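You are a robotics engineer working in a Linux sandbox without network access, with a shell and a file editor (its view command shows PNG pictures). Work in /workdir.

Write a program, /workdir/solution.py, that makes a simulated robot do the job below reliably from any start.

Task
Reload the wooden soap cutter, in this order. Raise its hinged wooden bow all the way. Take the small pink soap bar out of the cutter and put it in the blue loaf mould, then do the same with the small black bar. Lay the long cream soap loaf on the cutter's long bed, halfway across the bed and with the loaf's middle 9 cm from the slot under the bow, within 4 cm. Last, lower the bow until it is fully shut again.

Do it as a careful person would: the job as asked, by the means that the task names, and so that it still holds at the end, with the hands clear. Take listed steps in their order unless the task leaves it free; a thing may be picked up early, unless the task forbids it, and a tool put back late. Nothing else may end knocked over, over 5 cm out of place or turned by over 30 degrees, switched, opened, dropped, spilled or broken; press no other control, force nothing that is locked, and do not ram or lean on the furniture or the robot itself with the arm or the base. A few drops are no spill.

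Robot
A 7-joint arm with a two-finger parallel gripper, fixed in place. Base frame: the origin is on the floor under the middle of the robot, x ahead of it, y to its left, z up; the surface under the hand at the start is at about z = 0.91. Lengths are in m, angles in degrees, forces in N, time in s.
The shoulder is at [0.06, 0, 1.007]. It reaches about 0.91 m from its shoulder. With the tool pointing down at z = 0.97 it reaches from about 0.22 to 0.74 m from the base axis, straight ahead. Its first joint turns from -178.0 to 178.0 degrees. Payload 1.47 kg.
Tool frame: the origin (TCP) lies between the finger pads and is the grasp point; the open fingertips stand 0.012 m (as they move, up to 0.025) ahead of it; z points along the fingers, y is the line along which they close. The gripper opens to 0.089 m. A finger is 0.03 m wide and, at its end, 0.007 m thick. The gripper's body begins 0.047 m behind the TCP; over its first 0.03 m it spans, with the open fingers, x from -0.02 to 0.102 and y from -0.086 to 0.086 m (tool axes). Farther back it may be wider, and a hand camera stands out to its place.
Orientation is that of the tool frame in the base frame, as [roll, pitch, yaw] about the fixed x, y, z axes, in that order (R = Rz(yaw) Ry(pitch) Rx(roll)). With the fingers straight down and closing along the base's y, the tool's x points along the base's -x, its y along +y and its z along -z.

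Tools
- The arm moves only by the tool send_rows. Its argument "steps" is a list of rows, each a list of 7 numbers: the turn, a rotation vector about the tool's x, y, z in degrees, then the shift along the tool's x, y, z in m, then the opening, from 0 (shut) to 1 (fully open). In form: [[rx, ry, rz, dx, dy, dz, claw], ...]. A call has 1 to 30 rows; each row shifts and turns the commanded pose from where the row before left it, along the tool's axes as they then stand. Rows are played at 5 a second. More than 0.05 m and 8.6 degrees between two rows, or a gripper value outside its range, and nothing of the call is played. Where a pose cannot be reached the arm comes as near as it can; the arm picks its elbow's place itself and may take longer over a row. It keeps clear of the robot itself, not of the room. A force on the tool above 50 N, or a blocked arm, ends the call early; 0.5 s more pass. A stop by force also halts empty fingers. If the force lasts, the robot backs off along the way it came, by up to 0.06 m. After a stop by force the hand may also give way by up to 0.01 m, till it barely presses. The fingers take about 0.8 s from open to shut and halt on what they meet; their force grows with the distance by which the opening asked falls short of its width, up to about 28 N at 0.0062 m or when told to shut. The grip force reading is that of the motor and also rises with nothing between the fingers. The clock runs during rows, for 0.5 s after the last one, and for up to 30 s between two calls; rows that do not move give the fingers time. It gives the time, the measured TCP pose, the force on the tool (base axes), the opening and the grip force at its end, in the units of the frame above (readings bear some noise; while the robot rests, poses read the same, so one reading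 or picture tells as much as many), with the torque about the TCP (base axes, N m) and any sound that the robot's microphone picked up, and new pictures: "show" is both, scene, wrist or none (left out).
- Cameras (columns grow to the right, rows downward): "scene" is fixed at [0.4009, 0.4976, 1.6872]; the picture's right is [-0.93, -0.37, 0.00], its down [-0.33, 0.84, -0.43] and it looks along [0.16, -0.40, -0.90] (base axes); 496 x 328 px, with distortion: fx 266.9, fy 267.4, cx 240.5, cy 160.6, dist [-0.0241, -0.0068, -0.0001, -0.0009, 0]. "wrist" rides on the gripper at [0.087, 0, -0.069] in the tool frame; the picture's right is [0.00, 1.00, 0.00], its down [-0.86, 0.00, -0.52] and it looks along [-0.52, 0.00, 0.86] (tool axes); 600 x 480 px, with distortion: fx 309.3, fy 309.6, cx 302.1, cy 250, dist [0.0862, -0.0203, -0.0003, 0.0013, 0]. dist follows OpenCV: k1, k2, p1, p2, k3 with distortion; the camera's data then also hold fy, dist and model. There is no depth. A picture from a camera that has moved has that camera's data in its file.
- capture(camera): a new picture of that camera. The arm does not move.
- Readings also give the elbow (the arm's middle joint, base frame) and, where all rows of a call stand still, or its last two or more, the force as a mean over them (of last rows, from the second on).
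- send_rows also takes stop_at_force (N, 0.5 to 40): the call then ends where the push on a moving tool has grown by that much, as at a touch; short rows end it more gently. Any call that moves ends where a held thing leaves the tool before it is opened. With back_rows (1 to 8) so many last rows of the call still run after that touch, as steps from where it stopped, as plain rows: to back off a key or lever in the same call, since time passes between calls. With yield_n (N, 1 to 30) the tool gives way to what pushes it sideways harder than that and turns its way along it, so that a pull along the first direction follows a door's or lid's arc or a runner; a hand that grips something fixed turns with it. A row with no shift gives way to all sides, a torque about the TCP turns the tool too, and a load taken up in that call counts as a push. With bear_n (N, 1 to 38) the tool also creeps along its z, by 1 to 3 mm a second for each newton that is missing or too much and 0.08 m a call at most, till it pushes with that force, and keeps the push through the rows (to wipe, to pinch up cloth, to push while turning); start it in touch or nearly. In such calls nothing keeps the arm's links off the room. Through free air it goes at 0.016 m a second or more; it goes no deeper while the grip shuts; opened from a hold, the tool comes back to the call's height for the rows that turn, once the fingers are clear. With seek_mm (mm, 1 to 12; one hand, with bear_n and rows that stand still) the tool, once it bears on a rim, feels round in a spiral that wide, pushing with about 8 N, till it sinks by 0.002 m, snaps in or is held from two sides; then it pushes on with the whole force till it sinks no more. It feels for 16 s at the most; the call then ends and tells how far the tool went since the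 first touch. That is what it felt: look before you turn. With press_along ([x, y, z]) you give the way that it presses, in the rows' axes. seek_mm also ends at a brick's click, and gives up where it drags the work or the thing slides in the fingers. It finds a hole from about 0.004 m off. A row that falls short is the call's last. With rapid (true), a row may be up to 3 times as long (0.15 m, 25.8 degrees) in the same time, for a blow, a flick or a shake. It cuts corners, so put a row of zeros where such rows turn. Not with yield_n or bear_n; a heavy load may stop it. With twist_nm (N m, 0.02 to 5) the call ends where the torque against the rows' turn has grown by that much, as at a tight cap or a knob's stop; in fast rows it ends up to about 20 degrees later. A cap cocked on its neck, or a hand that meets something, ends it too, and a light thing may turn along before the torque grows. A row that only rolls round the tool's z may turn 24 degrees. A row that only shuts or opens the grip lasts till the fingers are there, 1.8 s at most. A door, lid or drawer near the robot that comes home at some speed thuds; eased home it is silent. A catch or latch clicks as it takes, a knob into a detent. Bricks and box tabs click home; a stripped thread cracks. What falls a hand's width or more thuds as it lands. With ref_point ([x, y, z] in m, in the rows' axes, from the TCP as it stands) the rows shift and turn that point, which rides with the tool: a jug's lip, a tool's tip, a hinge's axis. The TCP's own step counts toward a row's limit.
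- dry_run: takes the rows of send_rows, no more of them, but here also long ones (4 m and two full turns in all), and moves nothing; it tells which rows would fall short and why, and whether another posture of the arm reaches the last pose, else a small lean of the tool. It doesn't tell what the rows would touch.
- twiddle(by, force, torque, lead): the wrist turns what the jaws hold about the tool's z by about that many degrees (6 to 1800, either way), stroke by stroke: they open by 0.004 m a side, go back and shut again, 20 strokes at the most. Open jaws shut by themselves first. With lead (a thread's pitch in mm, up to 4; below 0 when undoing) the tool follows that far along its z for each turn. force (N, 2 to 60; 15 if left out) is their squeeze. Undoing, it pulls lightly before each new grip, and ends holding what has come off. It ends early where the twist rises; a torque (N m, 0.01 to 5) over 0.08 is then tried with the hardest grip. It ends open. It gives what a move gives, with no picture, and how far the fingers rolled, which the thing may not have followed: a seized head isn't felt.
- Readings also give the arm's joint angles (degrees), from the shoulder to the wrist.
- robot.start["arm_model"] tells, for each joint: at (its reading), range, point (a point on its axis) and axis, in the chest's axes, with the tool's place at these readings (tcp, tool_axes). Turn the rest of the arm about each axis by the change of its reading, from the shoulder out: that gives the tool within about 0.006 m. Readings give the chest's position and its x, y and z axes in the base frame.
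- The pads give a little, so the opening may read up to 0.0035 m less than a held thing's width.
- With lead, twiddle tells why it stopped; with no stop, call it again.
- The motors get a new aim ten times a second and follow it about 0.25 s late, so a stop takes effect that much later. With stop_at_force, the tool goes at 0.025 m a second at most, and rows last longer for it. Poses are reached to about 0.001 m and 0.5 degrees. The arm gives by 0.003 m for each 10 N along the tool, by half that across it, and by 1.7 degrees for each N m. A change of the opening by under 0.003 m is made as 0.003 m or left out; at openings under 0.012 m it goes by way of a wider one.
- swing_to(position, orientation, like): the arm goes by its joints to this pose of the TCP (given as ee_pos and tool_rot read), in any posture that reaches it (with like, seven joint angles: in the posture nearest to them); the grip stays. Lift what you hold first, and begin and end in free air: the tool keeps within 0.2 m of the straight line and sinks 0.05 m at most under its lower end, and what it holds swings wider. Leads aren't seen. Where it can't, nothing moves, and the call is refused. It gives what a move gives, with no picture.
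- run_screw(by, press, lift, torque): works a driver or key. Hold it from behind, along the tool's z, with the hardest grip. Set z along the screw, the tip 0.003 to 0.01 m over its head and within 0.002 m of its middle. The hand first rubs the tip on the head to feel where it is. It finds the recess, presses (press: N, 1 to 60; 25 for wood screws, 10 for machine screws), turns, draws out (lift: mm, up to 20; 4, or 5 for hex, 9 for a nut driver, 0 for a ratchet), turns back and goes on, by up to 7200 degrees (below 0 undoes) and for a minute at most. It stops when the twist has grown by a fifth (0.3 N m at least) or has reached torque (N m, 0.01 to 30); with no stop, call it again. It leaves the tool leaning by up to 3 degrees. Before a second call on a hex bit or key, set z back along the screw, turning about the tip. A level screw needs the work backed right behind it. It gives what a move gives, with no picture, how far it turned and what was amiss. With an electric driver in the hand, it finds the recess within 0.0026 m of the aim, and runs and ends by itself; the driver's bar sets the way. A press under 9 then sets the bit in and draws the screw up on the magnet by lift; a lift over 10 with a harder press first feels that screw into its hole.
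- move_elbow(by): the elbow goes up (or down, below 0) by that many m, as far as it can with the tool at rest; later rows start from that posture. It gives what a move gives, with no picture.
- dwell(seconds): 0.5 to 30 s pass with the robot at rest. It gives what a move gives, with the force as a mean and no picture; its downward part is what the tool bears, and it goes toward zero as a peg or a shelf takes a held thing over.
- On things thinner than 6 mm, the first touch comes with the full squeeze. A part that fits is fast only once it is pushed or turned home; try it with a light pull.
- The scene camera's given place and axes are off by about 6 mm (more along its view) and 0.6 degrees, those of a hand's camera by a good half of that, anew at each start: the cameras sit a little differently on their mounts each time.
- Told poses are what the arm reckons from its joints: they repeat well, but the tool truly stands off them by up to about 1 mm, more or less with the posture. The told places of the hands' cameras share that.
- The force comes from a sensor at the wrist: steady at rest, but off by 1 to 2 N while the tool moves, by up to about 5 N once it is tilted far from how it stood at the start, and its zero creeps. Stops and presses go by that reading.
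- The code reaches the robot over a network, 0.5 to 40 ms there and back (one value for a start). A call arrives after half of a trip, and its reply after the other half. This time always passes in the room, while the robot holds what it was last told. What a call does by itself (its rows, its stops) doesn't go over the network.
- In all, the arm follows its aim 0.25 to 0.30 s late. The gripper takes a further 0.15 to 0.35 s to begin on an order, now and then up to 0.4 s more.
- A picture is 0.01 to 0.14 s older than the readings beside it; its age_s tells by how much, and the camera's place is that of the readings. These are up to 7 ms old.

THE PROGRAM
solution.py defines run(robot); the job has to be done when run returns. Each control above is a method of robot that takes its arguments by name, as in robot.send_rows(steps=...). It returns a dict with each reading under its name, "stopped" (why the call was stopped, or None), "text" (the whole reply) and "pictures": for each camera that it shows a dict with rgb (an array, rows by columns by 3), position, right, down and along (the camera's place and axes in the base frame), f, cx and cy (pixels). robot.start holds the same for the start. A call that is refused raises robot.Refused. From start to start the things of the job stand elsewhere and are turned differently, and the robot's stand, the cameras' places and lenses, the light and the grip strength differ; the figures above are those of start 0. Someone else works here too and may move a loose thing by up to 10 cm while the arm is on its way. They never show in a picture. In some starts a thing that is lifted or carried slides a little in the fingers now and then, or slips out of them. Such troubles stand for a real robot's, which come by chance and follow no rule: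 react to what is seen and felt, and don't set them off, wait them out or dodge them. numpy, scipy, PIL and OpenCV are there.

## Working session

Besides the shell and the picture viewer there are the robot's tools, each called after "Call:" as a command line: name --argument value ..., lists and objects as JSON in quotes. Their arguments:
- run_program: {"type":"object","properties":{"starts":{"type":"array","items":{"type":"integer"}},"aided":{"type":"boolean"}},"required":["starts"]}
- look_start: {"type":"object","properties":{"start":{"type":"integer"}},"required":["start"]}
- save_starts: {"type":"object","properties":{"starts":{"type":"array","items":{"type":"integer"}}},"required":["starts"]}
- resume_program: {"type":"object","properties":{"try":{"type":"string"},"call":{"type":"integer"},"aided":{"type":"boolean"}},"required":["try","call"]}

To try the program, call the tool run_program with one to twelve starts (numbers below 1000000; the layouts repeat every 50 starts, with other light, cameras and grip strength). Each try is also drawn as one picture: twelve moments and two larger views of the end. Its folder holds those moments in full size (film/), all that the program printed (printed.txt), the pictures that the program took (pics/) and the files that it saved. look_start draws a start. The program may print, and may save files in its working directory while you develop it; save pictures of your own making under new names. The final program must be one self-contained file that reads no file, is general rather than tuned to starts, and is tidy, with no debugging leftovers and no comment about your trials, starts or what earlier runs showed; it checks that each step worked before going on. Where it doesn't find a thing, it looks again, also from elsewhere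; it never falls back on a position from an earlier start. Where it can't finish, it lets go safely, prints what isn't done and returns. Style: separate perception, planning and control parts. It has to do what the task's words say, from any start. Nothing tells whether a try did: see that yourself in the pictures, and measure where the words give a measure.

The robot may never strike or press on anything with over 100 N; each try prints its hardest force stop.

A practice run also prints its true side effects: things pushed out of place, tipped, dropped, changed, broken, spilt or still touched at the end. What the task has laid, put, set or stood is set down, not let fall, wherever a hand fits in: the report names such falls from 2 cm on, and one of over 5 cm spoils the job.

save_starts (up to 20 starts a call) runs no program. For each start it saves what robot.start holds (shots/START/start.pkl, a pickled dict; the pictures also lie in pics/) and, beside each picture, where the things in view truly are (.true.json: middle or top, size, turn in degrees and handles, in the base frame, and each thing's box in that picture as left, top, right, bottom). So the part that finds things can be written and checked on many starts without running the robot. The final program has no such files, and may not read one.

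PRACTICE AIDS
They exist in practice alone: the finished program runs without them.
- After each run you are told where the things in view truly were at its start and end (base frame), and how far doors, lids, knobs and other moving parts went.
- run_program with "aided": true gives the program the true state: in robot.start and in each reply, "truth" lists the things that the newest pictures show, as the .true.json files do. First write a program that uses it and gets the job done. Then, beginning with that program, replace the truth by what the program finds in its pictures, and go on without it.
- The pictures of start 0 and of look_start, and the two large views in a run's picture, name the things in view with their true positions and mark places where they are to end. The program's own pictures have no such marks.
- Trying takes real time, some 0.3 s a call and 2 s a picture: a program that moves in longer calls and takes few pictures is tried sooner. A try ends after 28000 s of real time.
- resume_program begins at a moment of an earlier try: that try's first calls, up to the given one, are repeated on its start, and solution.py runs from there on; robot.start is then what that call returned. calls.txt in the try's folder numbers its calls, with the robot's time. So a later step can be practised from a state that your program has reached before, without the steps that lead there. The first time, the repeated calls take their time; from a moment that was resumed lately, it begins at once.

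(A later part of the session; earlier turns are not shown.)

```bash
cd /workdir && cat src/30_planning.py
```

```text
# ======================================================================= planning
# Poses are chosen by their cost: about 1 for each wish that is just missed, and
# FORBIDDEN or more for a collision or a pose out of reach.

FORBIDDEN = 30.0
APPROACH = 0.06
PICK_PLAY, RELEASE_PLAY = 0.015, 0.004


def has_moved(expected, found, limit=0.015):
    distance, angle = difference(expected, found)
    return distance > limit or angle > 8.0


def crowding(poses, boxes, obstacles):
    """Cost of the moving boxes coming near the obstacles, for each pose."""
    frames = poses[:, None] @ boxes.frames
    half = np.broadcast_to(boxes.half, frames.shape[:2] + (3,))
    wanted = boxes.margin[:, None] + obstacles.margin
    middles = frames[..., :3, 3].reshape(-1, 3)
    outside = np.maximum(np.abs(carry(inverse(obstacles.frames), middles))
                         - obstacles.half[:, None], 0.0)
    apart = np.sqrt((outside ** 2).sum(-1)).T.reshape(frames.shape[:2] + (-1,))
    n, b, o = np.nonzero(apart < np.linalg.norm(boxes.half, axis=1)[:, None] + wanted)
    gap = box_gaps(frames[n, b], half[n, b], obstacles.frames[o], obstacles.half[o])
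    cost = np.zeros(apart.shape)
    cost[n, b, o] = (2 * np.clip(1 - gap / wanted[b, o], 0, 1) ** 2
                     + np.minimum(excess(-gap, 0.0, 0.001), 1.0) * FORBIDDEN + excess(-gap, 0.0, 0.001))
    return cost.max(axis=1).sum(axis=1)


def polar(poses):
    """Tool poses about the first joint: azimuth, radius, height, lean (2) and spin.

    The spin is the way that the hand camera points, from straight outwards; the last
    joint stands at about its negative.
    """
    x, y = poses[:, 0, 3] - SHOULDER[0], poses[:, 1, 3] - SHOULDER[1]
    azimuth = np.degrees(np.arctan2(y, x))
    local = turn(Z, -azimuth) @ poses
    axis = np.cross(-Z, local[:, :3, 2])
    sine = np.maximum(np.linalg.norm(axis, axis=1), 1e-9)
    lean = axis * (np.degrees(np.arctan2(sine, -local[:, 2, 2])) / sine)[:, None]
    upright = turn(-lean) @ local
    spin = np.degrees(np.arctan2(upright[:, 1, 0], upright[:, 0, 0]))
    return np.c_[azimuth, np.hypot(x, y), poses[:, 2, 3], lean[:, :2], spin]


def from_polar(coordinates):
    azimuth, radius, height, lean_x, lean_y, spin = np.asarray(coordinates, float).T
    lean = np.stack([lean_x, lean_y, 0 * spin], axis=-1)
    return (shift(*SHOULDER[:2]) @ turn(Z, azimuth) @ shift(radius, 0.0, height)
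            @ turn(lean) @ turn(Z, spin) @ FINGERS_DOWN)


def strain(poses):
    """Cost of the arm being stretched, folded or twisted, for each tool pose."""
    shoulder = (inverse(poses) @ np.r_[SHOULDER, 1.0])[:, :3]
    span = np.hypot(np.hypot(shoulder[:, 0], shoulder[:, 1]) - WRIST_OFFSET,
                    shoulder[:, 2] + FLANGE_TO_TCP)
    roll = np.abs(np.degrees(np.arctan2(shoulder[:, 1], -shoulder[:, 0])))
    return (excess(span, ARM_LENGTH - 0.035, 0.025) ** 2
            + excess(span, ARM_LENGTH - 0.004, 0.004) * FORBIDDEN
            + excess(-span, -0.24, 0.03) ** 2 + excess(roll, 125.0, 10.0) ** 2)


def minimise(cost, seeds, low, high, rounds=26, tries=40):
    """Improve each seed by random steps, giving up the worse ones on the way.

    Values with equal bounds keep what the seed says.  Returns the best row and its cost.
    """
    random = np.random.default_rng(0)
    best, low, high = np.array(seeds, float), np.array(low, float), np.array(high, float)
    free = high > low
    for number, size in enumerate(np.geomspace(0.3, 0.02, rounds)):
        shape = (len(best), max(tries, 160 // len(best)), best.shape[1])
        steps = random.normal(size=shape) * (random.random(shape) < 0.4) * size * (high - low)
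        steps[:, 0] = 0.0
        rows = np.where(free, np.clip(best[:, None] + steps, low, high), best[:, None])
        costs = cost(rows.reshape(-1, shape[2])).reshape(shape[:2])
        best, costs = rows[np.arange(len(best)), costs.argmin(axis=1)], costs.min(axis=1)
        order = np.argsort(costs)
        best = best[order[:max(2, (len(best) + 1) // 2)] if number % 3 == 2 else order]
    return best[0], float(costs.min())


def straight(start, goal, step, turn_step=5.0):
    """Poses from just after `start` to `goal`, along a straight line."""
    distance, angle = difference(start, goal)
    count = int(max(1, np.ceil(distance / step), np.ceil(angle / turn_step)))
    part = np.arange(1, count + 1)[:, None] / count
    rotation = start @ turn(part * turn_vector(inverse(start) @ goal))
    return pose_of(rotation[:, :3, :3], start[:3, 3] + part * (goal[:3, 3] - start[:3, 3]))


def off_the_counter(world, poses):
    return excess(-(inverse(world.wall) @ poses)[:, 0, 3], COUNTER_DEPTH - 0.07, 0.02) ** 2


def plan_route(world, start, last_joint, opening, goal):
    """Poses from `start` to `goal` round the first joint, lifted and drawn in as needed."""
    boxes, obstacles = world.hand(opening), world.obstacles()
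    first, last = polar(np.array([start, goal]))
    first[5] = wrap(first[5] + last_joint) - last_joint

    def route(detour, part):
        lift, inward, upright, pace, early = detour.T[..., None]
        bump = np.sin(np.pi / 2 * np.minimum(1.0, 4 * np.minimum(part, 1 - part)))
        eased = (1 - np.cos(np.pi * part)) / 2
        along = (1 - pace) * part + pace * eased
        turned = along + early * along * (1 - along)
        coordinates = first + np.stack([along] * 3 + [turned] * 3, axis=-1) * (last - first)
        coordinates[..., 1] -= inward * bump
        coordinates[..., 2] += lift * bump
        coordinates[..., 3:5] *= (1 - upright * bump)[..., None]
        return from_polar(coordinates.reshape(-1, 6))

    samples = np.linspace(0.04, 0.96, 20)
    roomy = Boxes(boxes.frames, boxes.half, boxes.margin + 0.008)

    def cost(detour):
        poses = route(detour, samples)
        trouble = crowding(poses, roomy, obstacles) + strain(poses)
        if world.load:
            trouble += np.minimum(off_the_counter(world, poses), 3.0)
        trouble = trouble.reshape(len(detour), -1)
        return (trouble.max(axis=1) + trouble.mean(axis=1)
                + np.abs(detour) @ (10.0, 6.0, 0.3, 0.1, 0.1))

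    seeds = [(0, 0, 0, 0, 0), (0.03, 0.05, 0, 1, 0), (0.1, 0.15, 0, 1, 0)]
    detour, least = np.array(seeds[0], float), cost(np.array(seeds[:1], float))[0]
    if least > 0.3:
        detour, least = minimise(cost, seeds, (0, -0.05, 0, 0, -1), (0.2, 0.3, 1, 1, 1), 6, 20)
    fine = route(detour[None], np.linspace(0, 1, 401))
    distance, angle = difference(fine[:-1], fine[1:])
    rows = np.r_[0.0, np.cumsum(np.maximum(distance / 0.032, angle / 6.0))]
    count = int(np.ceil(rows[-1])) + 2
    speed = np.minimum(1.0, np.minimum(np.arange(count) + 1, count - np.arange(count)) / 3)
    marks = np.interp(np.cumsum(speed) / speed.sum() * rows[-1], rows, np.linspace(0, 1, 401))
    return route(detour[None], marks), least


def plan_way_out(world, now, opening):
    """Pose a short way back along the fingers, or straight up, whichever is freer."""
    ways = [[now @ shift(z=-part * APPROACH) for part in (0.3, 0.6, 1.0)],
            [shift(z=part * max(COUNTER + 0.16 - now[2, 3], 0.03)) @ now for part in (0.3, 0.6, 1.0)]]
    costs = [(crowding(way, world.hand(opening), world.obstacles()) + strain(way)).sum()
             for way in np.array(ways)]
    return ways[int(costs[1] < costs[0] + 1.0)][-1]


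def plan_look(world, name, now, avoid):
    """Tool pose from which the hand camera sees a thing, away from earlier viewpoints."""
    points = world.boxes(name).corners().reshape(-1, 3)
    distance = (0.32 if name == CUTTER else 0.25) + 0.05 * min(len(avoid), 2)
    middle = (points.min(axis=0) + points.max(axis=0)) / 2
    azimuth = np.degrees(np.arctan2(*(middle - SHOULDER)[1::-1]))
    obstacles, roomy = world.obstacles(), world.hand(FULL_OPENING).grown(0.015)

    def tool(rows):
        away, sideways, back, spin, pitch = rows.T
        camera = (shift(*middle) @ turn(Z, azimuth) @ turn(X, sideways) @ turn(Y, -back)
                  @ shift(z=away) @ turn(Z, spin - 90) @ FINGERS_DOWN @ turn(X, pitch))
        return camera @ inverse(WRIST_CAMERA)

    def cost(rows):
        poses = tool(rows)
        camera = poses @ WRIST_CAMERA
        seen = carry(inverse(camera), points)
        right, down = np.moveaxis(seen[..., :2] / np.maximum(seen[..., 2:], 0.02), -1, 0)
        framing = (excess(np.abs(right), 0.75, 0.2) ** 2 + excess(-down, 0.6, 0.2) ** 2
                   + excess(down, 0.17, 0.25) ** 2).mean(axis=1)
        again = sum(excess(-np.linalg.norm(camera[:, :3, 3] - earlier[:3, 3], axis=1), -0.14, 0.04) ** 2
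                    for earlier in avoid)
        return (crowding(poses, roomy, obstacles) + strain(poses) + 3 * framing + again
                + ((rows[:, 0] - distance) / 0.08) ** 2 + (rows[:, 1] / 25) ** 2
                + (rows[:, 2] / 30) ** 2 + (rows[:, 3] / 120) ** 2 + difference(now, poses)[1] / 150)

    seeds = [(distance, 0, back, spin, -10) for spin in (-80, 0, 80) for back in (5, 30)]
    row, _ = minimise(cost, seeds, (0.18, -45, -30, -120, -30), (0.5, 45, 55, 120, 20), 12)
    return tool(row[None])[0]


def plan_stroke(world, begin, end):
    """Grip on the bow's top bar, in the bow's frame, that can turn it from `begin` to `end`."""
    room = world.room() + world.things(without=(CUTTER,))
    front_post = Boxes(BOW_WOOD.frames[2], BOW_WOOD.half[2], 0.002)
    frames = bow_frame(world.poses[CUTTER], np.array([begin, (begin + end) / 2, end]))

    def grip(rows):
        tilt, along, up = rows.T
        return (BOW_WOOD.frames[0] @ shift(along, 0.0, up) @ turn(Y, 4.0 - tilt - min(begin, end))
                @ FINGERS_DOWN)

    def cost(rows):
        grips = grip(rows)
        held = (frames[:, None] @ grips).reshape(-1, 4, 4)
        poses = np.r_[held, (frames[::2, None] @ grips @ shift(z=-APPROACH)).reshape(-1, 4, 4)]
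        arm = (crowding(poses, hand(0.045), room) + strain(poses)).reshape(5, -1).max(axis=0)
        area, _ = pad_contact(inverse(grips) @ BOW_WOOD.frames[0], BOW_WOOD.half[0], BOW_WIDTH)
        return (arm + crowding(grips, fingers(BOW_WIDTH), front_post)
                + crowding(grips, HAND_BODY, BOW_WOOD) + 2 * excess(-area, -7e-4, 5e-4) ** 2
                + ((rows[:, 0] - 38) / 15) ** 2 + ((rows[:, 1] + 0.05) / 0.05) ** 2)

    row, least = minimise(cost, [(38, -0.04, 0.012), (45, -0.06, 0.02)],
                          (20, -0.085, 0.0), (55, -0.02, 0.03), 12)
    return grip(row[None])[0], least


def pad_contact(held, half, width):
    """Area and middle of the patch where the pads lie on a box (given in the tool frame)."""
    x, z = np.meshgrid(np.linspace(-0.0135, 0.0135, 10), fingertip(width) - np.linspace(0.0015, 0.0375, 13))
    pad = np.c_[x.ravel(), np.zeros(x.size), z.ravel()]
    depth = (half - np.abs(carry(inverse(held), pad))).min(axis=-1)
    inside = np.clip(depth / 0.003 + 0.5, 0.0, 1.0)
    return inside.sum(axis=1) * 0.003 ** 2, inside @ pad / (inside.sum(axis=1)[:, None] + 1e-9)


class Target:
    """A place for a piece of soap: a frame on the surface, and how far the piece may stray."""

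    def __init__(self, frame, ways, stray, hover, cost=lambda local, half: 0.0):
        self.frame, self.ways, self.stray = frame, ways, np.array(stray, float)
        self.hover, self.cost = hover, cost

    def poses(self, half, rows):
        """Rows hold: which way round, x, y, yaw, pitch, roll, and the gap to the surface."""
        way, x, y, yaw, pitch, roll, gap = rows.T
        turned = turn(Z, yaw) @ turn(X, pitch) @ turn(Y, roll) @ self.ways[way.astype(int)]
        return self.frame @ shift(x, y, extent(turned, half, Z) + gap) @ turned


def quarter_turns(*axes):
    """The ways round that a box has by a half turn about z and quarter turns about `axes`."""
    ways = [turn(Z, 0.0), turn(Z, 180.0)]
    for axis in axes:
        ways = [way @ turn(axis, angle) for way in ways for angle in (0.0, 90.0, 180.0, 270.0)]
    return np.array(ways)


def mould_target(world, leave_room):
    """On edge on the mould's floor; with `leave_room`, in the end farther from the robot."""
    frame = world.poses[MOULD] @ shift(z=MOULD_FLOOR)
    if (frame[:3, 3] - SHOULDER) @ frame[:3, 1] < 0:
        frame = frame @ turn(Z, 180.0)

    def cost(local, half):
        near_face = local[:, 1, 3] - extent(local, half, Y)
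        return leave_room * (excess(-near_face, -0.0105, 0.008) + excess(-near_face, 0.012, 0.002))

    return Target(frame, quarter_turns(X), (0.010, 0.042, 25.0, 20.0, 12.0, 0.04), MOULD_RIM + 0.012, cost)


def bed_target(world):
    frame = world.poses[CUTTER] @ shift(BED_MIDDLE, LOAF_FROM_SLOT, BED_TOP)
    return Target(frame, quarter_turns(Y), (0.0,) * 6, 0.04)


def counter_target(world, name):
    """Upright on the counter, in front of the long bed."""
    frame = world.poses[CUTTER] @ shift(-0.235, 0.13)
    return Target(frame, quarter_turns(Y if name == LOAF else X), (0.05, 0.14, 90.0, 0.0, 0.0, 0.0), 0.04,
                  lambda local, half: 4 * off_the_counter(world, frame @ local))


def final_target(world, name):
    return bed_target(world) if name == LOAF else mould_target(world, leave_room=name == PINK)


class Place:
    """Where the tool lets go of its load, and how it gets there."""

    def __init__(self, row, tool, hover, opening, cost):
        self.row, self.tool, self.gap, self.opening, self.cost = row, tool, row[-1], opening, cost
        self.hover = shift(z=hover - self.gap) @ tool
        self.parked = False


class Transfer:
    """Plans how one piece of soap is gripped across one of its axes and set down."""

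    def __init__(self, world, name, axis, target):
        self.half, self.axis, self.target = SOAP[name], axis, target
        self.pose, self.box = world.poses.get(name), soap_box(name)
        self.width = 2 * self.half[axis]
        self.obstacles = world.obstacles(without=(name,))
        self.heavy = name == LOAF
        self.place_low = np.r_[0, -target.stray[:5], 0.0]
        self.place_high = np.r_[0, target.stray]

    def grasps(self, rows):
        """Rows hold: which way round, tilt about the closing axis, offset, depth."""
        side, tilt, offset, depth = rows.T
        closing = self.pose[:3, self.axis] * side[:, None]
        down = closing * closing[:, 2:] - Z
        down /= np.linalg.norm(down, axis=1, keepdims=True)
        square = pose_of(np.stack([np.cross(closing, down), closing, down], axis=-1), self.pose[:3, 3])
        return (square @ shift(offset, 0.0, depth - extent(self.pose, self.half, down))
                @ turn(Y, tilt) @ shift(z=-fingertip(self.width)))

    def grip_cost(self, tools, held):
        """A grip is good with much pad on the soap, right above its middle."""
        area, patch = pad_contact(held, self.half, self.width)
        lever = np.linalg.norm((tools[:, :2, :3] @ (held[:, :3, 3] - patch)[..., None])[..., 0], axis=1)
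        wanted, tolerated = (1.0e-3, 0.004) if self.heavy else (6.5e-4, 0.015)
        return (4 * excess(-area, -wanted, wanted) ** 2 + excess(-area, -0.3 * wanted, 0.1 * wanted) ** 2 * 8
                + (lever / tolerated) ** 2)

    def pick_cost(self, tools):
        held = inverse(tools) @ self.pose
        opened = hand(min(self.width + PICK_PLAY, FULL_OPENING))
        on_the_way = np.r_[tools, tools @ shift(z=-APPROACH / 2), tools @ shift(z=-APPROACH),
                           shift(z=APPROACH) @ tools]
        trouble = (crowding(on_the_way, opened, self.obstacles) + strain(on_the_way)).reshape(4, -1)
        return (trouble.max(axis=0) + crowding(tools, HAND_BODY, self.box.at(self.pose))
                + self.grip_cost(tools, held) + 1.5 * (1 + tools[:, 2, 2]))

    def place_cost(self, rows, held):
        soap = self.target.poses(self.half, rows)
        tools = soap @ inverse(held)
        local = inverse(self.target.frame) @ soap
        fall = local[:, 2, 3] - self.half[np.abs(local[:, 2, :3]).argmax(axis=1)]
        on_the_way = np.r_[tools, shift(z=self.target.hover - rows[:, 6]) @ tools]
        trouble = (crowding(on_the_way, hand(self.width + RELEASE_PLAY), self.obstacles)
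                   + strain(on_the_way)).reshape(2, -1)
        return (trouble.max(axis=0) + crowding(shift(z=0.007) @ soap, self.box, self.obstacles)
                + self.target.cost(local, self.half) + fall / 0.003 + excess(fall, 0.015, 0.002)
                + ((rows[:, 3:6] / (90.0 if self.target.stray[2] > 45 else 15.0, 8.0, 8.0)) ** 2).sum(axis=1)
                + 1.5 * (1 + tools[:, 2, 2]) + excess(tools[:, 2, 2], -0.35, 0.02))

    def plan_both(self):
        """Best grasp, given that it has to serve for setting down too; and its cost."""
        def cost(rows):
            tools = self.grasps(rows[:, :4])
            return self.pick_cost(tools) + self.place_cost(rows[:, 4:], inverse(tools) @ self.pose)

        depth = min(0.035 if self.heavy else 0.02, 2 * extent(self.pose, self.half, Z) - 0.006)
        seeds = np.array([(side, tilt, 0, depth, way, 0, y, 0, 0, 0, 0)
                          for side in (-1, 1) for tilt in (-20, 15, 50)
                          for way in range(len(self.target.ways))
                          for y in {-0.8 * self.target.stray[1], 0.8 * self.target.stray[1]}])
        tools = self.target.poses(self.half, seeds[:, 4:]) @ inverse(self.pose) @ self.grasps(seeds[:, :4])
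        seeds = seeds[tools[:, 2, 2] < -0.3]
        if not len(seeds):
            return None, np.inf
        row, least = minimise(cost, seeds, np.r_[0, -45, -0.02, 0.003, self.place_low],
                              np.r_[0, 65, 0.02, 0.045, self.place_high])
        return self.grasps(row[None, :4])[0], least

    def plan_place(self, held, now, earlier=None):
        """Best place for soap held as `held`; close to an earlier plan if there is one."""
        def cost(rows):
            tools = self.target.poses(self.half, rows) @ inverse(held)
            return self.place_cost(rows, held) + difference(now, tools)[1] / (10 if earlier else 60)

        seeds = [earlier.row] if earlier else [
            (way, 0, y, 0, 0, 0, 0) for way in range(len(self.target.ways))
            for y in {-0.8 * self.target.stray[1], 0.8 * self.target.stray[1]}]
        row, least = minimise(cost, seeds, self.place_low, self.place_high, 20)
        tool = self.target.poses(self.half, row[None])[0] @ inverse(held)
        rising = shift(z=np.linspace(0, self.target.hover - row[-1], 4)) @ tool
        opening = min(self.width + np.linspace(RELEASE_PLAY, PICK_PLAY, 6),
                      key=lambda width: crowding(rising, fingers(width), self.obstacles).max() - 30 * width)
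        return Place(row, tool, self.target.hover, opening, least)


def plan_pick(world, name):
    """The axis to grip a piece of soap across, the grasp, and the cost.

    If no grasp serves for the final place, one is chosen for standing it on the counter.
    """
    axes = [axis for axis in range(3) if abs(world.poses[name][2, axis]) < 0.7
            and 2 * SOAP[name][axis] < FULL_OPENING - PICK_PLAY]
    for target in (final_target(world, name), counter_target(world, name)):
        best = min([(axis,) + Transfer(world, name, axis, target).plan_both() for axis in axes],
                   key=lambda plan: plan[2], default=(None, None, np.inf))
        if best[2] < FORBIDDEN:
            break
    return best


def plan_set_down(world, now, earlier=None, park=False):
    """The final place of the load or, if this grip cannot get it there, one on the counter."""
    load = world.load
    if not park and not (earlier and earlier.parked):
        transfer = Transfer(world, load.name, load.axis, final_target(world, load.name))
        place = transfer.plan_place(load.held, now, earlier)
        if place.cost < FORBIDDEN:
            return place
        if earlier:
            return plan_set_down(world, now)
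    transfer = Transfer(world, load.name, load.axis, counter_target(world, load.name))
    place = transfer.plan_place(load.held, now, earlier)
    place.parked = True
    return place
```

```bash
cd /workdir && cat src/40_control.py src/50_job.py
```

```text
# ======================================================================== control


class Setback(Exception):
    """A step went wrong and may be tried again."""


class Impasse(Exception):
    """The job cannot go on."""


class Arm:
    """Moves the tool along poses, each move counted from where the tool was last read."""

    def __init__(self, robot):
        self.robot = robot
        self.opening = FULL_OPENING
        self._read(robot.start)

    def _read(self, reply):
        self.reply = reply
        rotation = Rotation.from_euler("xyz", reply["tool_rot"], degrees=True)
        self.pose = pose_of(rotation.as_matrix(), reply["ee_pos"])
        self.width = reply["grip_width"]
        self.force = np.array(reply.get("mean force", reply["wrist_force"]), float)
        self.last_joint = reply["joint angles"][-1]

    def _stand_still(self, **options):
        self._read(self.robot.send_rows(steps=[[0.0] * 6 + [self.opening / FULL_OPENING]], **options))

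    def picture(self, camera):
        self._stand_still(show=camera)
        return self.reply["pictures"][camera]

    def follow(self, poses, **guard):
        """Play the poses as rows.  False if the arm was stopped or fell short on the way."""
        steps = inverse(np.r_[self.pose[None], poses[:-1]]) @ poses
        rows = np.c_[turn_vector(steps), steps[:, :3, 3], np.full(len(steps), self.opening / FULL_OPENING)]
        for part in np.array_split(rows, -(-len(rows) // 30)):
            self._read(self.robot.send_rows(steps=part.tolist(), **guard))
            if self.reply["stopped"] or "out of reach" in self.reply["text"]:
                return False
        return True

    def slide(self, goal, step=0.015):
        """Go straight to a pose through free air, and come to rest there."""
        return self.follow(np.r_[straight(self.pose, goal, step), goal[None]])

    def feel_towards(self, goal, force, slow_for=0.012):
        """Go straight to a pose, the last stretch slowly.  False if a touch ends it sooner."""
        way = straight(self.pose, goal, 0.002)
        slow = min(len(way), round(slow_for / 0.002))
        return self.follow(np.r_[way[:-slow][::-3][::-1], way[-slow:]], stop_at_force=force)

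    def grip(self, opening):
        self.opening = min(opening, FULL_OPENING)
        self._stand_still()

    def holds(self, width):
        return self.opening == 0.0 and -0.005 < self.width - width < 0.004

    def lift_elbow(self):
        """Bring the elbow back on top if it has wandered to one side."""
        outward = carry(self.pose, [(0.0, 0.0, -FLANGE_TO_TCP)])[0] - SHOULDER
        sideways = np.cross(Z, outward) / np.hypot(*outward[:2])
        if abs((self.reply["elbow"] - SHOULDER) @ sideways) > 0.04:
            try:
                self._read(self.robot.move_elbow(by=0.15))
            except self.robot.Refused:
                pass

# ======================================================================== the job

TRIES = 7
BOW_MARKS = (BOW_SHUT, 24.0, 47.0, BOW_OPEN)
BOW_OPENING = 0.045
OVERVIEWS = from_polar([(azimuth, 0.33, 1.27, 0.0, -40.0, 0.0) for azimuth in (35.0, 0.0, 70.0)])


class Job:
    def __init__(self, robot):
        self.arm = Arm(robot)
        self.world = World(shift(*robot.start["pictures"]["scene"]["position"]))
        self.eyes = Eyes(self.world)

    # ---------------------------------------------------------------- looking

    def glance(self, camera="wrist", wanted=None):
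        """Bring the world up to date from one picture; gives the things that were found."""
        picture = self.arm.picture(camera)
        return self.eyes.observe(picture, camera, self.arm.pose, self.arm.width, wanted)

    def inspect(self, name):
        """Find a thing from close by, looking from elsewhere if it does not show."""
        viewpoints = []
        for overview in (None, None, *OVERVIEWS):
            if overview is not None:
                self.travel(overview)
                if name not in self.glance(wanted=name) and name not in self.glance("scene", name):
                    continue
            if name in self.world.poses and self.world.wall is not None:
                self.travel(plan_look(self.world, name, self.arm.pose, viewpoints))
                self.arm.lift_elbow()
                if name in self.glance(wanted=name):
                    return
                viewpoints.append(self.arm.pose @ WRIST_CAMERA)
                self.glance("scene", name)
        raise Impasse(f"the {name} is nowhere to be seen")

    def survey(self):
        self.glance("scene")
        self.glance()
        for name in (CUTTER, MOULD, LOAF):
            self.persist(self.inspect, name)

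    # ----------------------------------------------------------------- moving

    def travel(self, goal):
        route, cost = plan_route(self.world, self.arm.pose, self.arm.last_joint, self.arm.width, goal)
        if cost >= FORBIDDEN:
            raise Setback("there is no free way")
        self.check_move(self.arm.follow(route))

    def check_move(self, completed):
        self.check_load()
        if not completed:
            raise Setback(self.arm.reply["stopped"] or "a pose was out of reach")

    def check_load(self):
        load = self.world.load
        if load and not self.arm.holds(load.width):
            self.world.let_go(self.arm.pose)
            raise Setback(f"the {load.name} slipped out of the fingers")

    def get_clear(self):
        """After a setback: let go of what is not carried, and back out into free air."""
        if not self.world.load:
            self.arm.grip(min(self.arm.width + PICK_PLAY, FULL_OPENING))
        way_out = plan_way_out(self.world, self.arm.pose, self.arm.width)
        self.arm.slide(way_out, 0.008)

    def persist(self, step, *arguments):
        """Carry out a step, trying again after setbacks."""
        for _ in range(TRIES):
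            try:
                return step(*arguments)
            except Setback as setback:
                reason = str(setback)
                print(f"Trying again: {reason}.")
                self.get_clear()
        raise Impasse(reason)

    # ---------------------------------------------------------------- the bow

    def turn_bow(self, goal):
        """Turn the bow, stroke by stroke, until it is felt and seen to be at its stop."""
        way = 1 if goal == BOW_OPEN else -1
        self.inspect(CUTTER)
        for mark in BOW_MARKS[::way]:
            if mark == goal or (mark - self.world.bow) * way > 8.0:
                self.grip_bow(mark)
                if mark == goal:
                    self.bow_to_stop(goal, way)
                else:
                    self.swing_bow(mark)
                self.arm.grip(BOW_OPENING)
                self.check_move(self.arm.slide(self.arm.pose @ shift(z=-APPROACH)))
        self.inspect(CUTTER)
        if abs(self.world.bow - goal) > 3.0:
            raise Setback("the bow is not at its stop")

    def grip_bow(self, end):
        world = self.world
        grip, cost = plan_stroke(world, world.bow, end)
        if cost >= FORBIDDEN:
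            raise Setback("the bow cannot be reached")
        expected = world.bow_frame() @ grip
        self.arm.grip(BOW_OPENING)
        self.travel(expected @ shift(z=-APPROACH))
        if CUTTER not in self.glance(wanted=CUTTER) or has_moved(expected, world.bow_frame() @ grip):
            raise Setback("the bow is not where it was")
        self.reach_for(world.bow_frame() @ grip, BOW_WIDTH, "bow")

    def swing_bow(self, end):
        """Turn the gripped bow about its hinge; gives the force that it pushes back with."""
        world, arm = self.world, self.arm
        angles = np.r_[np.linspace(world.bow, end, int(abs(end - world.bow) / 1.5) + 2)[1:], end, end]
        arc = bow_frame(world.poses[CUTTER], angles) @ inverse(world.bow_frame()) @ arm.pose
        if not arm.follow(arc, stop_at_force=14.0):
            raise Setback("the bow is blocked")
        if not arm.holds(BOW_WIDTH):
            raise Setback("the bow slipped out of the fingers")
        world.bow = end
        hinge = world.bow_frame()
        shutting = np.cross(arm.pose[:3, 3] - hinge[:3, 3], hinge[:3, 1])
        return arm.force @ shutting / np.linalg.norm(shutting)

    def bow_to_stop(self, stop, way):
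        """Turn the gripped bow on in small steps until its stop is felt, then ease off."""
        friction = self.swing_bow(stop - way * np.clip((stop - self.world.bow) * way - 2.0, 0.0, 3.0))
        for beyond in np.arange(0.0, 5.0, 0.8):
            if (self.swing_bow(stop + way * beyond) - friction) * way > 3.0:
                break
        self.swing_bow(self.world.bow - way * 1.2)
        self.world.bow = stop

    def reach_for(self, grasp, width, name):
        """From just behind a grasp, go in and shut the fingers on something of that width."""
        self.check_move(self.arm.slide(grasp @ shift(z=-APPROACH + 0.005)))
        if not self.arm.feel_towards(grasp, force=4.0) and difference(self.arm.pose, grasp)[0] > 0.003:
            raise Setback(f"the fingers met something on their way to the {name}")
        self.arm.grip(0.0)
        if not self.arm.holds(width):
            raise Setback(f"the fingers did not get hold of the {name}")

    # --------------------------------------------------------------- the soap

    def move_soap(self, name):
        """Take a piece of soap to its place, by way of the counter if it needs a new grip."""
        world = self.world
        for _ in range(4):
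            if not world.load:
                self.inspect(holder_of(name))
                if not world.in_place(name):
                    self.inspect(name)
                if world.in_place(name):
                    return
                self.pick_up(name)
            self.set_down()
        raise Setback(f"the {name} does not stay in its place")

    def pick_up(self, name):
        world, arm = self.world, self.arm
        axis, grasp, cost = plan_pick(world, name)
        if cost >= FORBIDDEN:
            raise Setback(f"the {name} cannot be gripped where it is")
        width, held = 2 * SOAP[name][axis], inverse(grasp) @ world.poses[name]
        arm.grip(width + PICK_PLAY)
        self.travel(grasp @ shift(z=-APPROACH))
        if name not in self.glance(wanted=name) or has_moved(grasp, world.poses[name] @ inverse(held)):
            raise Setback(f"the {name} is not where it was")
        self.reach_for(world.poses[name] @ inverse(held), width, name)
        world.take(name, axis, arm.pose)
        self.check_move(arm.slide(shift(z=APPROACH) @ arm.pose, 0.01))
        self.glance()

    def set_down(self):
        world, arm = self.world, self.arm
        name, holder = world.load.name, holder_of(world.load.name)
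        place = plan_set_down(world, arm.pose)
        self.travel(place.hover)
        if holder not in self.glance(wanted=holder) and not place.parked:
            self.inspect(holder)
        expected, place = place, plan_set_down(world, arm.pose, place)
        if difference(arm.pose, place.hover)[0] > 0.03 or has_moved(expected.tool, place.tool, 0.03):
            raise Setback(f"the place for the {name} is not where it was")
        self.check_move(arm.slide(place.hover))
        self.lower(place)

    def lower(self, place):
        """Lower the load until it rests, let go of it and rise."""
        world, arm = self.world, self.arm
        arm.feel_towards(shift(z=-0.006 * (place.gap < 0.002)) @ place.tool, force=3.5, slow_for=0.02)
        self.check_load()
        if arm.pose[2, 3] - place.tool[2, 3] > 0.007:
            raise Setback(f"the {world.load.name} met something on its way down")
        arm.grip(place.opening)
        world.let_go(arm.pose)
        self.check_move(arm.slide(shift(z=place.hover[2, 3] - arm.pose[2, 3]) @ arm.pose, 0.008))

    # ------------------------------------------------------------------ the end

    def finish(self):
        """Set down whatever is still carried, and move the hand clear."""
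        try:
            if self.world.load:
                place = plan_set_down(self.world, self.arm.pose, park=True)
                self.travel(place.hover)
                self.lower(place)
            self.travel(OVERVIEWS[0])
        except Setback:
            self.get_clear()


def run(robot):
    job = Job(robot)
    steps = [("raise the bow", job.turn_bow, BOW_OPEN),
             ("put the pink bar in the mould", job.move_soap, PINK),
             ("put the black bar in the mould", job.move_soap, BLACK),
             ("lay the loaf on the bed", job.move_soap, LOAF),
             ("shut the bow", job.turn_bow, BOW_SHUT)]
    try:
        job.survey()
        while steps:
            job.persist(*steps[0][1:])
            steps.pop(0)
        print("The cutter is reloaded.")
    except (Impasse, robot.Refused) as reason:
        print(f"Stopped, as {reason}. Not done: {'; '.join(step[0] for step in steps)}.")
    job.finish()
```

```bash
cd /workdir && cat dev/harness.py dev/build.py dev/data.py dev/common.py dev/fing2.py dev/fing3.py dev/tr.sh; ls runs view shots | head -150
```

```text
# ---- development harness (not part of the solution) ----
import pickle as _pickle, time as _time, traceback as _tb
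np.set_printoptions(precision=4, suppress=True, linewidth=220)
_print, _TRACE = print, []
def print(*a):
    line = ' '.join(map(str, a)); _TRACE.append(line)
    if not line.startswith(' '): _print(f'[{_CALLS[0]}]', line[:900])
_NAMES = {PINK: 'pink clay soap bar', BLACK: 'charcoal soap bar', LOAF: 'oat soap loaf', MOULD: 'silicone loaf mould'}
_BASEX = {(0.584, -0.011): 0.74, (0.65, -0.006): 0.747, (0.459, 0.38): 0.75, (0.584, 0.06): 0.754, (0.634, 0.123): 0.8, (0.393, 0.504): 0.792, (0.634, 0.1): 0.79, (0.616, -0.006): 0.745, (0.429, 0.421): 0.75, (0.533, 0.454): 0.8, (0.414, 0.406): 0.75, (0.633, -0.006): 0.746, (0.424, 0.473): 0.79, (0.684, -0.018): 0.84, (0.562, 0.044): 0.79, (0.526, -0.01): 0.745, (0.438, 0.359): 0.75, (0.584, 0.093): 0.76, (0.594, 0.044): 0.79, (0.634, 0.077): 0.8, (0.368, 0.528): 0.8, (0.678, -0.006): 0.75, (0.634, 0.041): 0.79, (0.739, -0.056): 0.84, (0.454, 0.446): 0.84, (0.508, 0.389): 0.8, (0.508, 0.459): 0.84, (0.53, 0.451): 0.79, (0.543, 0.424): 0.85, (0.684, 0.085): 0.84, (0.386, 0.511): 0.79, (0.411, 0.485): 0.8, (0.413, 0.554): 0.85, (0.529, -0.007): 0.74, (0.498, 0.47): 0.85, (0.53, -0.007): 0.745, (0.375, 0.438): 0.79, (0.455, 0.518): 0.8}
_TRUTH, _LOG, _CALLS = {}, [], [0]


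def _true_pose(name, T, guess=None):
    if name == CUTTER:
        b = T.get('cutter bow')
        if b is None: return None
        ax = b['axis']
        return shift(*b['pivot'][:2], COUNTER) @ turn(Z, np.degrees(np.arctan2(-ax[0], ax[1])))
    t = T.get(_NAMES[name])
    if t is None: return None
    if name == MOULD: return shift(*t['centre'][:2], COUNTER) @ turn(Z, t['yaw'] + 90)
    if t.get('tilt', 0) > 45 and guess is not None:
        return pose_of(guess[:3, :3], t['centre'])
    return shift(*t['centre']) @ turn(Z, t['yaw'] + (90 if name == LOAF else 0))


class _Spy:
    def __init__(self, robot):
        self._r, self.start, self.Refused = robot, robot.start, robot.Refused
        self._note(robot.start)
    def _note(self, r):
        self.last = r
        now = {t['name']: t for t in r.get('truth', [])}
        for k, t in now.items():
            o = _TRUTH.get(k)
            if o and 'centre' in t and k != 'lid' and 'moves' not in t and np.linalg.norm(np.subtract(o['centre'], t['centre'])) > 0.012 and not (_JOB and _JOB[0].world.load and _NAMES[_JOB[0].world.load.name] == k):
                print('      TRUTH moved', k, o['centre'], o.get('yaw'), '->', t)
        _TRUTH.update(now)
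    def __getattr__(self, k):
        def call(**kw):
            r = getattr(self._r, k)(**kw); _CALLS[0] += 1; self._note(r)
            if 'show' not in kw:
                extra = [l for l in r['text'].split('\n') if not l.startswith(('t:', 'ee_pos', 'tool_rot', 'wrist_force', 'ft_torque', 'grip_', 'joint', 'elbow', 'chest', 'truth'))]
                import inspect as _i
                who = '<'.join(f.function for f in _i.stack()[2:5])
                print(f"  {_CALLS[0]} t{r['t']} {who} n{len(kw.get('steps', []))} p{r['ee_pos']} F{r['wrist_force']} w{r['grip_width']} q{[round(x) for x in r['joint angles']]} e{[round(x, 2) for x in r['elbow']]}", ' '.join(extra)[:150])
            return r
        return call


_JOB = []
if _MODE == 'truth':
    class Eyes:
        def __init__(self, world): self.world = world
        def observe(self, picture, camera, tool, width, wanted):
            w = self.world; T = {t['name']: t for t in _SPY[0].last['truth']}; found = set()
            if w.wall is None and 'cutter bow' in _TRUTH:
                c = _true_pose(CUTTER, _TRUTH); yaw = round(np.degrees(np.arctan2(c[1, 0], c[0, 0])) / 45) * 45
                w.wall = turn(Z, yaw) @ shift(_BASEX[min(_BASEX, key=lambda k: np.hypot(*(k - c[:2, 3])))] + 0.09, 0, COUNTER)
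            for name in (CUTTER, MOULD, LOAF, PINK, BLACK):
                if w.load and w.load.name == name:
                    if _NAMES[name] in T:
                        new = carry(inverse(tool), [T[_NAMES[name]]['centre']])[0]
                        print('      in hand', name, w.load.held[:3, 3], '->', new, T[_NAMES[name]]['tilt'])
                        w.load.held = pose_of(w.load.held[:3, :3], new)
                    continue
                p = _true_pose(name, T, w.poses.get(name))
                if p is not None:
                    w.poses[name] = p; found.add(name)
                    if name == CUTTER: w.bow = T['cutter bow']['now']
            return found

_observe = Eyes.observe
def _logged(self, picture, camera, tool, width, wanted):
    w = self.world
    snap = lambda: dict(poses={k: v.copy() for k, v in w.poses.items()}, bow=w.bow, wall=w.wall, load=w.load and (w.load.name, w.load.axis, w.load.held.copy()))
    before = snap(); t0 = _time.process_time()
    found = _observe(self, picture, camera, tool, width, wanted)
    T = {t['name']: t for t in _SPY[0].last.get('truth', [])}
    import inspect as _i
    who = _i.stack()[2].function
    pic = dict(picture); pic['png'] = cv2.imencode('.png', np.asarray(pic.pop('rgb'), np.uint8)[:, :, ::-1])[1]
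    _LOG.append(dict(call=_CALLS[0], who=who, picture=pic, camera=camera, tool=tool, width=width, wanted=wanted, before=before, after=snap(), found=set(found), truth=T, all_truth=dict(_TRUTH)))
    out = ''
    for name in sorted(found):
        if name in w.poses:
            p = w.poses[name]; q = _true_pose(name, T, p)
            if q is None or _MODE == 'truth': out += f' {name}({p[0,3]:.3f},{p[1,3]:.3f},{p[2,3]:.3f})'
            else: out += f" {name}[{' '.join(f'{1000*x:.0f}' for x in p[:3,3]-q[:3,3])} {wrap(turn_vector(p @ inverse(q))[2], 180):.0f}d]"
    if w.load and _MODE != 'truth' and _NAMES[w.load.name] in T: out += f" held err {np.round(1000*((tool @ w.load.held)[:3,3]-T[_NAMES[w.load.name]]['centre']))}"
    print(f"    {_CALLS[0]} see {camera} in {who} want {wanted}:{out} bow {w.bow:.1f}/{T.get('cutter bow', {}).get('now')} cpu {_time.process_time()-t0:.1f}")
    return found
Eyes.observe = _logged

def _traced(name, show):
    f = globals()[name]
    def g(*a, **k):
        t0 = _time.process_time(); r = f(*a, **k); print(f'    {name}: {show(r)} cpu {_time.process_time()-t0:.1f}'); return r
    globals()[name] = g
_tilt = lambda p: f'tilt {np.degrees(np.arccos(-p[2,2])):.0f}'
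_traced('plan_pick', lambda r: f'axis {r[0]} cost {r[2]:.1f} ' + (_tilt(r[1]) if r[1] is not None else ''))
_traced('plan_set_down', lambda r: f'row {r.row} cost {r.cost:.1f} {_tilt(r.tool)} z {r.tool[2,3]:.4f} open {r.opening:.4f} parked {r.parked}')
_traced('plan_stroke', lambda r: f'cost {r[1]:.1f}')
_traced('plan_route', lambda r: f'rows {len(r[0])} cost {r[1]:.1f}')
_init = Job.__init__
def _job_init(self, robot): _init(self, robot); _JOB[:] = [self]
Job.__init__ = _job_init
_run, _SPY = run, []
def run(robot):
    _SPY[:] = [_Spy(robot)]
    try: _run(_SPY[0])
    except Exception: print(_tb.format_exc())
    _pickle.dump(_LOG, open('log.pkl', 'wb'))
    open('trace.txt', 'w').write('\n'.join(_TRACE) + '\n')
"""build.py final | eyes | truth"""
import sys,glob
mode=sys.argv[1]
s=''.join(('\n' if i else '')+open(f).read() for i,f in enumerate(sorted(glob.glob('/workdir/src/*.py'))))
if mode!='final': s+=f'\n_MODE = {mode!r}\n'+open('/workdir/dev/harness.py').read()
open('/workdir/solution.py','w').write(s); compile(s,'solution.py','exec'); print(mode,len(s.splitlines()),'lines')
import pickle,glob,re,os,sys
import numpy as np, cv2
SRC=''.join(open(f).read() for f in sorted(glob.glob('/workdir/src/[123]*.py')))
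exec(compile(SRC,'SRC','exec'))
np.set_printoptions(precision=3,suppress=True,linewidth=220)
_h=open('/workdir/dev/harness.py').read()
exec(_h[_h.index('_NAMES ='):_h.index('class _Spy')])
def runs(pat='*'):
    return [d for d in sorted(glob.glob(f'/workdir/runs/{pat}')) if os.path.exists(d+'/log.pkl') and int(os.path.basename(d)[:3])>=9]
def log(d):
    L=pickle.load(open(d+'/log.pkl','rb'))
    for e in L:
        p=e['picture']; p['rgb']=cv2.imdecode(p.pop('png'),1)[:,:,::-1].copy()
    return L
def cam_of(p): return pose_of(np.array([p['right'],p['down'],p['along']],float).T,p['position'])
def world_of(snap):
    w=World(shift(5,5,5)); w.poses={k:v.copy() for k,v in snap['poses'].items()}; w.bow=snap['bow']; w.wall=snap['wall']
    if snap['load']: w.load=Load(*snap['load'])
    return w
import pickle, json, numpy as np, cv2
def load(s):
    d=pickle.load(open(f'/workdir/shots/{s}/start.pkl','rb'))
    T={}
    for c in ('wrist','scene'):
        for t in json.load(open(f'/workdir/shots/{s}/pics/000_{c}.true.json'))['things']:
            T[t['name']]=t
    return d,T
def loadpic(run,i,cam='wrist'):
    p=json.load(open(f'/workdir/runs/{run}/pics/{i:03d}_{cam}.json'))
    for k in ('position','right','down','along','dist'): p[k]=np.array(p[k],float)
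    p['rgb']=cv2.imread(f'/workdir/runs/{run}/pics/{i:03d}_{cam}.png')[:,:,::-1].copy()
    return p
def KD(p): return np.array([[p['f'],0,p['cx']],[0,p['fy'],p['cy']],[0,0,1]]),np.array(p['dist'],float)
def proj(p,P):
    R=np.array([p['right'],p['down'],p['along']]); K,D=KD(p)
    Q=(np.asarray(P,float).reshape(-1,3)-p['position'])@R.T
    return cv2.projectPoints(Q,np.zeros(3),np.zeros(3),K,D)[0].reshape(-1,2)
def ray(p,uv):
    R=np.array([p['right'],p['down'],p['along']]); K,D=KD(p)
    n=cv2.undistortPoints(np.asarray(uv,float).reshape(-1,1,2),K,D).reshape(-1,2)
    return np.c_[n,np.ones(len(n))]@R
def tri(obs):
    A=np.zeros((3,3));b=np.zeros(3)
    for p,uv in obs:
        d=ray(p,uv)[0]; d/=np.linalg.norm(d); M=np.eye(3)-np.outer(d,d); A+=M; b+=M@p['position']
    X=np.linalg.solve(A,b)
    return X,[np.round(proj(p,X)[0]-uv,1).tolist() for p,uv in obs]
def onz(p,uv,z):
    d=ray(p,uv); return p['position']+d*((z-p['position'][2])/d[:,2])[:,None]
def crop(p,x0,y0,x1,y1,s=3,gamma=0.8):
    im=p['rgb'][y0:y1,x0:x1,::-1]; im=(255*(im/255.)**gamma).astype(np.uint8)
    im=cv2.resize(im,None,fx=s,fy=s,interpolation=cv2.INTER_CUBIC)
    for x in range((x0//20+1)*20,x1,20):
        cv2.line(im,(int((x-x0+.5)*s),0),(int((x-x0+.5)*s),8),(0,0,255),1); cv2.putText(im,str(x),(int((x-x0)*s)-10,20),0,0.35,(0,0,255),1)
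    for y in range((y0//20+1)*20,y1,20):
        cv2.line(im,(0,int((y-y0+.5)*s)),(8,int((y-y0+.5)*s)),(0,0,255),1); cv2.putText(im,str(y),(10,int((y-y0)*s)+4),0,0.35,(0,0,255),1)
    return im
from data import *
from common import load
# measure the finger edges: offsets of nominal segments in all starts
def overlay(view,model,pose,bow,occ,im,col=(0,0,255),s=1):
    o=Outline(view,model,pose,bow,occ)
    for p,ou in zip(o.pixels,o.outer): cv2.circle(im,tuple(int(round(x)) for x in (p+0.5)*s*8-4),8 if ou else 5,col,-1,cv2.LINE_AA,3)
def picture(view,gamma=0.6):
    a,b,L=np.moveaxis(view.tint,-1,0); g=L-(a-b)/3
    return (255*(np.clip(np.exp(np.dstack([g-b,g,g+a]))-6,0,255)/255)**gamma).astype(np.uint8)
if __name__=='__main__':
    acc=[]
    for s in range(40):
        d,T=load(s); v=View(d['pictures']['wrist']); v.pose=WRIST_CAMERA
        acc.append(v.tint[...,2])
    m=np.median(acc,0); im=cv2.resize(cv2.cvtColor(np.clip((m-3)*120,0,255).astype(np.uint8),cv2.COLOR_GRAY2BGR),None,fx=2.5,fy=2.5)
    for B,c in ((fingers(0.0889),(0,0,255)),):
        for cs in B.corners():
            p=v.project(cs)
            for e in EDGES: cv2.line(im,tuple(((p[e[0]]+.5)*2.5).astype(int)),tuple(((p[e[1]]+.5)*2.5).astype(int)),c,1)
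    cv2.imwrite('/workdir/view/a.png',im[600:])
from data import *
from common import load
from fing2 import overlay,picture
from scipy.optimize import least_squares
V=[]
for s in range(40):
    d,T=load(s); v=View(d['pictures']['wrist']); v.counter_tint,n=v.wood_tint(); v.pose=WRIST_CAMERA; V.append(v)
def model(q):
    mx,mo,mi,px,pz,pi,rx,ro,rz,tip=q/1000; I=0.0445
    parts=((mx,I+mi,I+mo,-0.03,tip),(px,I+pi,I+mi,-0.03,tip-pz),(rx,I+mi,I+ro,-0.03,tip-rz))
    B=Boxes.spanning(*[(-x,x,sd*y0,sd*y1,z0,z1) for x,y0,y1,z0,z1 in parts for sd in (-1,1)])
    return Model(FINGERS,B.at(inverse(WRIST_CAMERA)))
q=np.array([15,7,2,14,1,0.3,11,13,10,12.]); FR=np.array([.004,.004,.004,.3,.3,.3,1])
for it in range(4):
    m=model(q); fits=[Fit(v,m,WRIST_CAMERA,0,NO_BOXES,FR,WRIST_CAMERA,radii=(20,12,7,4,3)) for v in V]
    D=np.array([np.r_[(f.pose[:3,3]-WRIST_CAMERA[:3,3])*1000,turn_vector(inverse(WRIST_CAMERA)@f.pose)] for f in fits])
    print(q.round(2),'support',np.percentile([f.support for f in fits],[0,10,50]),'mean',D.mean(0),'sd',D.std(0))
    O=[Outline(v,m,f.pose,0,NO_BOXES) for v,f in zip(V,fits)]; M=[o.match(v,v.evidence(FINGERS),4) for o,v in zip(O,V)]
    def res(q2):
        m2=model(q2); r=[]
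        for v,f,o,(off,g) in zip(V,fits,O,M):
            r.append(g*(((v.project(o.weights@m2.corners(f.pose).reshape(-1,3))-o.pixels)*o.normal).sum(1)-off))
        return np.r_[np.concatenate(r),(q2-q)*3]
    if it<3: q=least_squares(res,q,loss='soft_l1',f_scale=0.5).x
    print('  rms',np.sqrt(np.mean(res(q)**2)))
ims=[]
for i in (0,2,8,11):
    im=cv2.resize(picture(V[i]),None,fx=3,fy=3,interpolation=cv2.INTER_CUBIC); overlay(V[i],m,fits[i].pose,0,NO_BOXES,im,s=3); ims.append(im[840:1440,240:640])
cv2.imwrite('/workdir/view/a.png',np.hstack(ims))
#!/bin/bash
# tr.sh run from to
awk -v a=$2 -v b=$3 '{n=$1+0; if(n>0) c=n; if(c>=a && c<=b) print}' /workdir/runs/$1/trace.txt | grep -v "plan_route.*cost 0\.\| _stand_still<grip" | sed 's/the force on the tool changed.*//; s/ cpu 0.0//' | cut -c1-${4:-260}
runs:
002_start1
004_start0
005_start0
006_start0
007_start0
007_start2
008_start0
009_start0
010_start13
010_start2
010_start25
010_start3
010_start33
010_start38
010_start5
010_start8
011_start1
011_start10
011_start16
011_start24
011_start29
011_start5
011_start7
011_start9

shots:
0
1
10
11
12
13
14
15
16
17
18
19
2
20
21
22
23
24
25
26
27
28
29
3
30
31
32
33
34
35
36
37
38
39
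4
5
6
7
8
9

view:
a.png
all.txt
b.png
scenes0.png
scenes12.png
scenes24.png
scenes36.png
wrists0.png
wrists12.png
wrists24.png
wrists36.png
```

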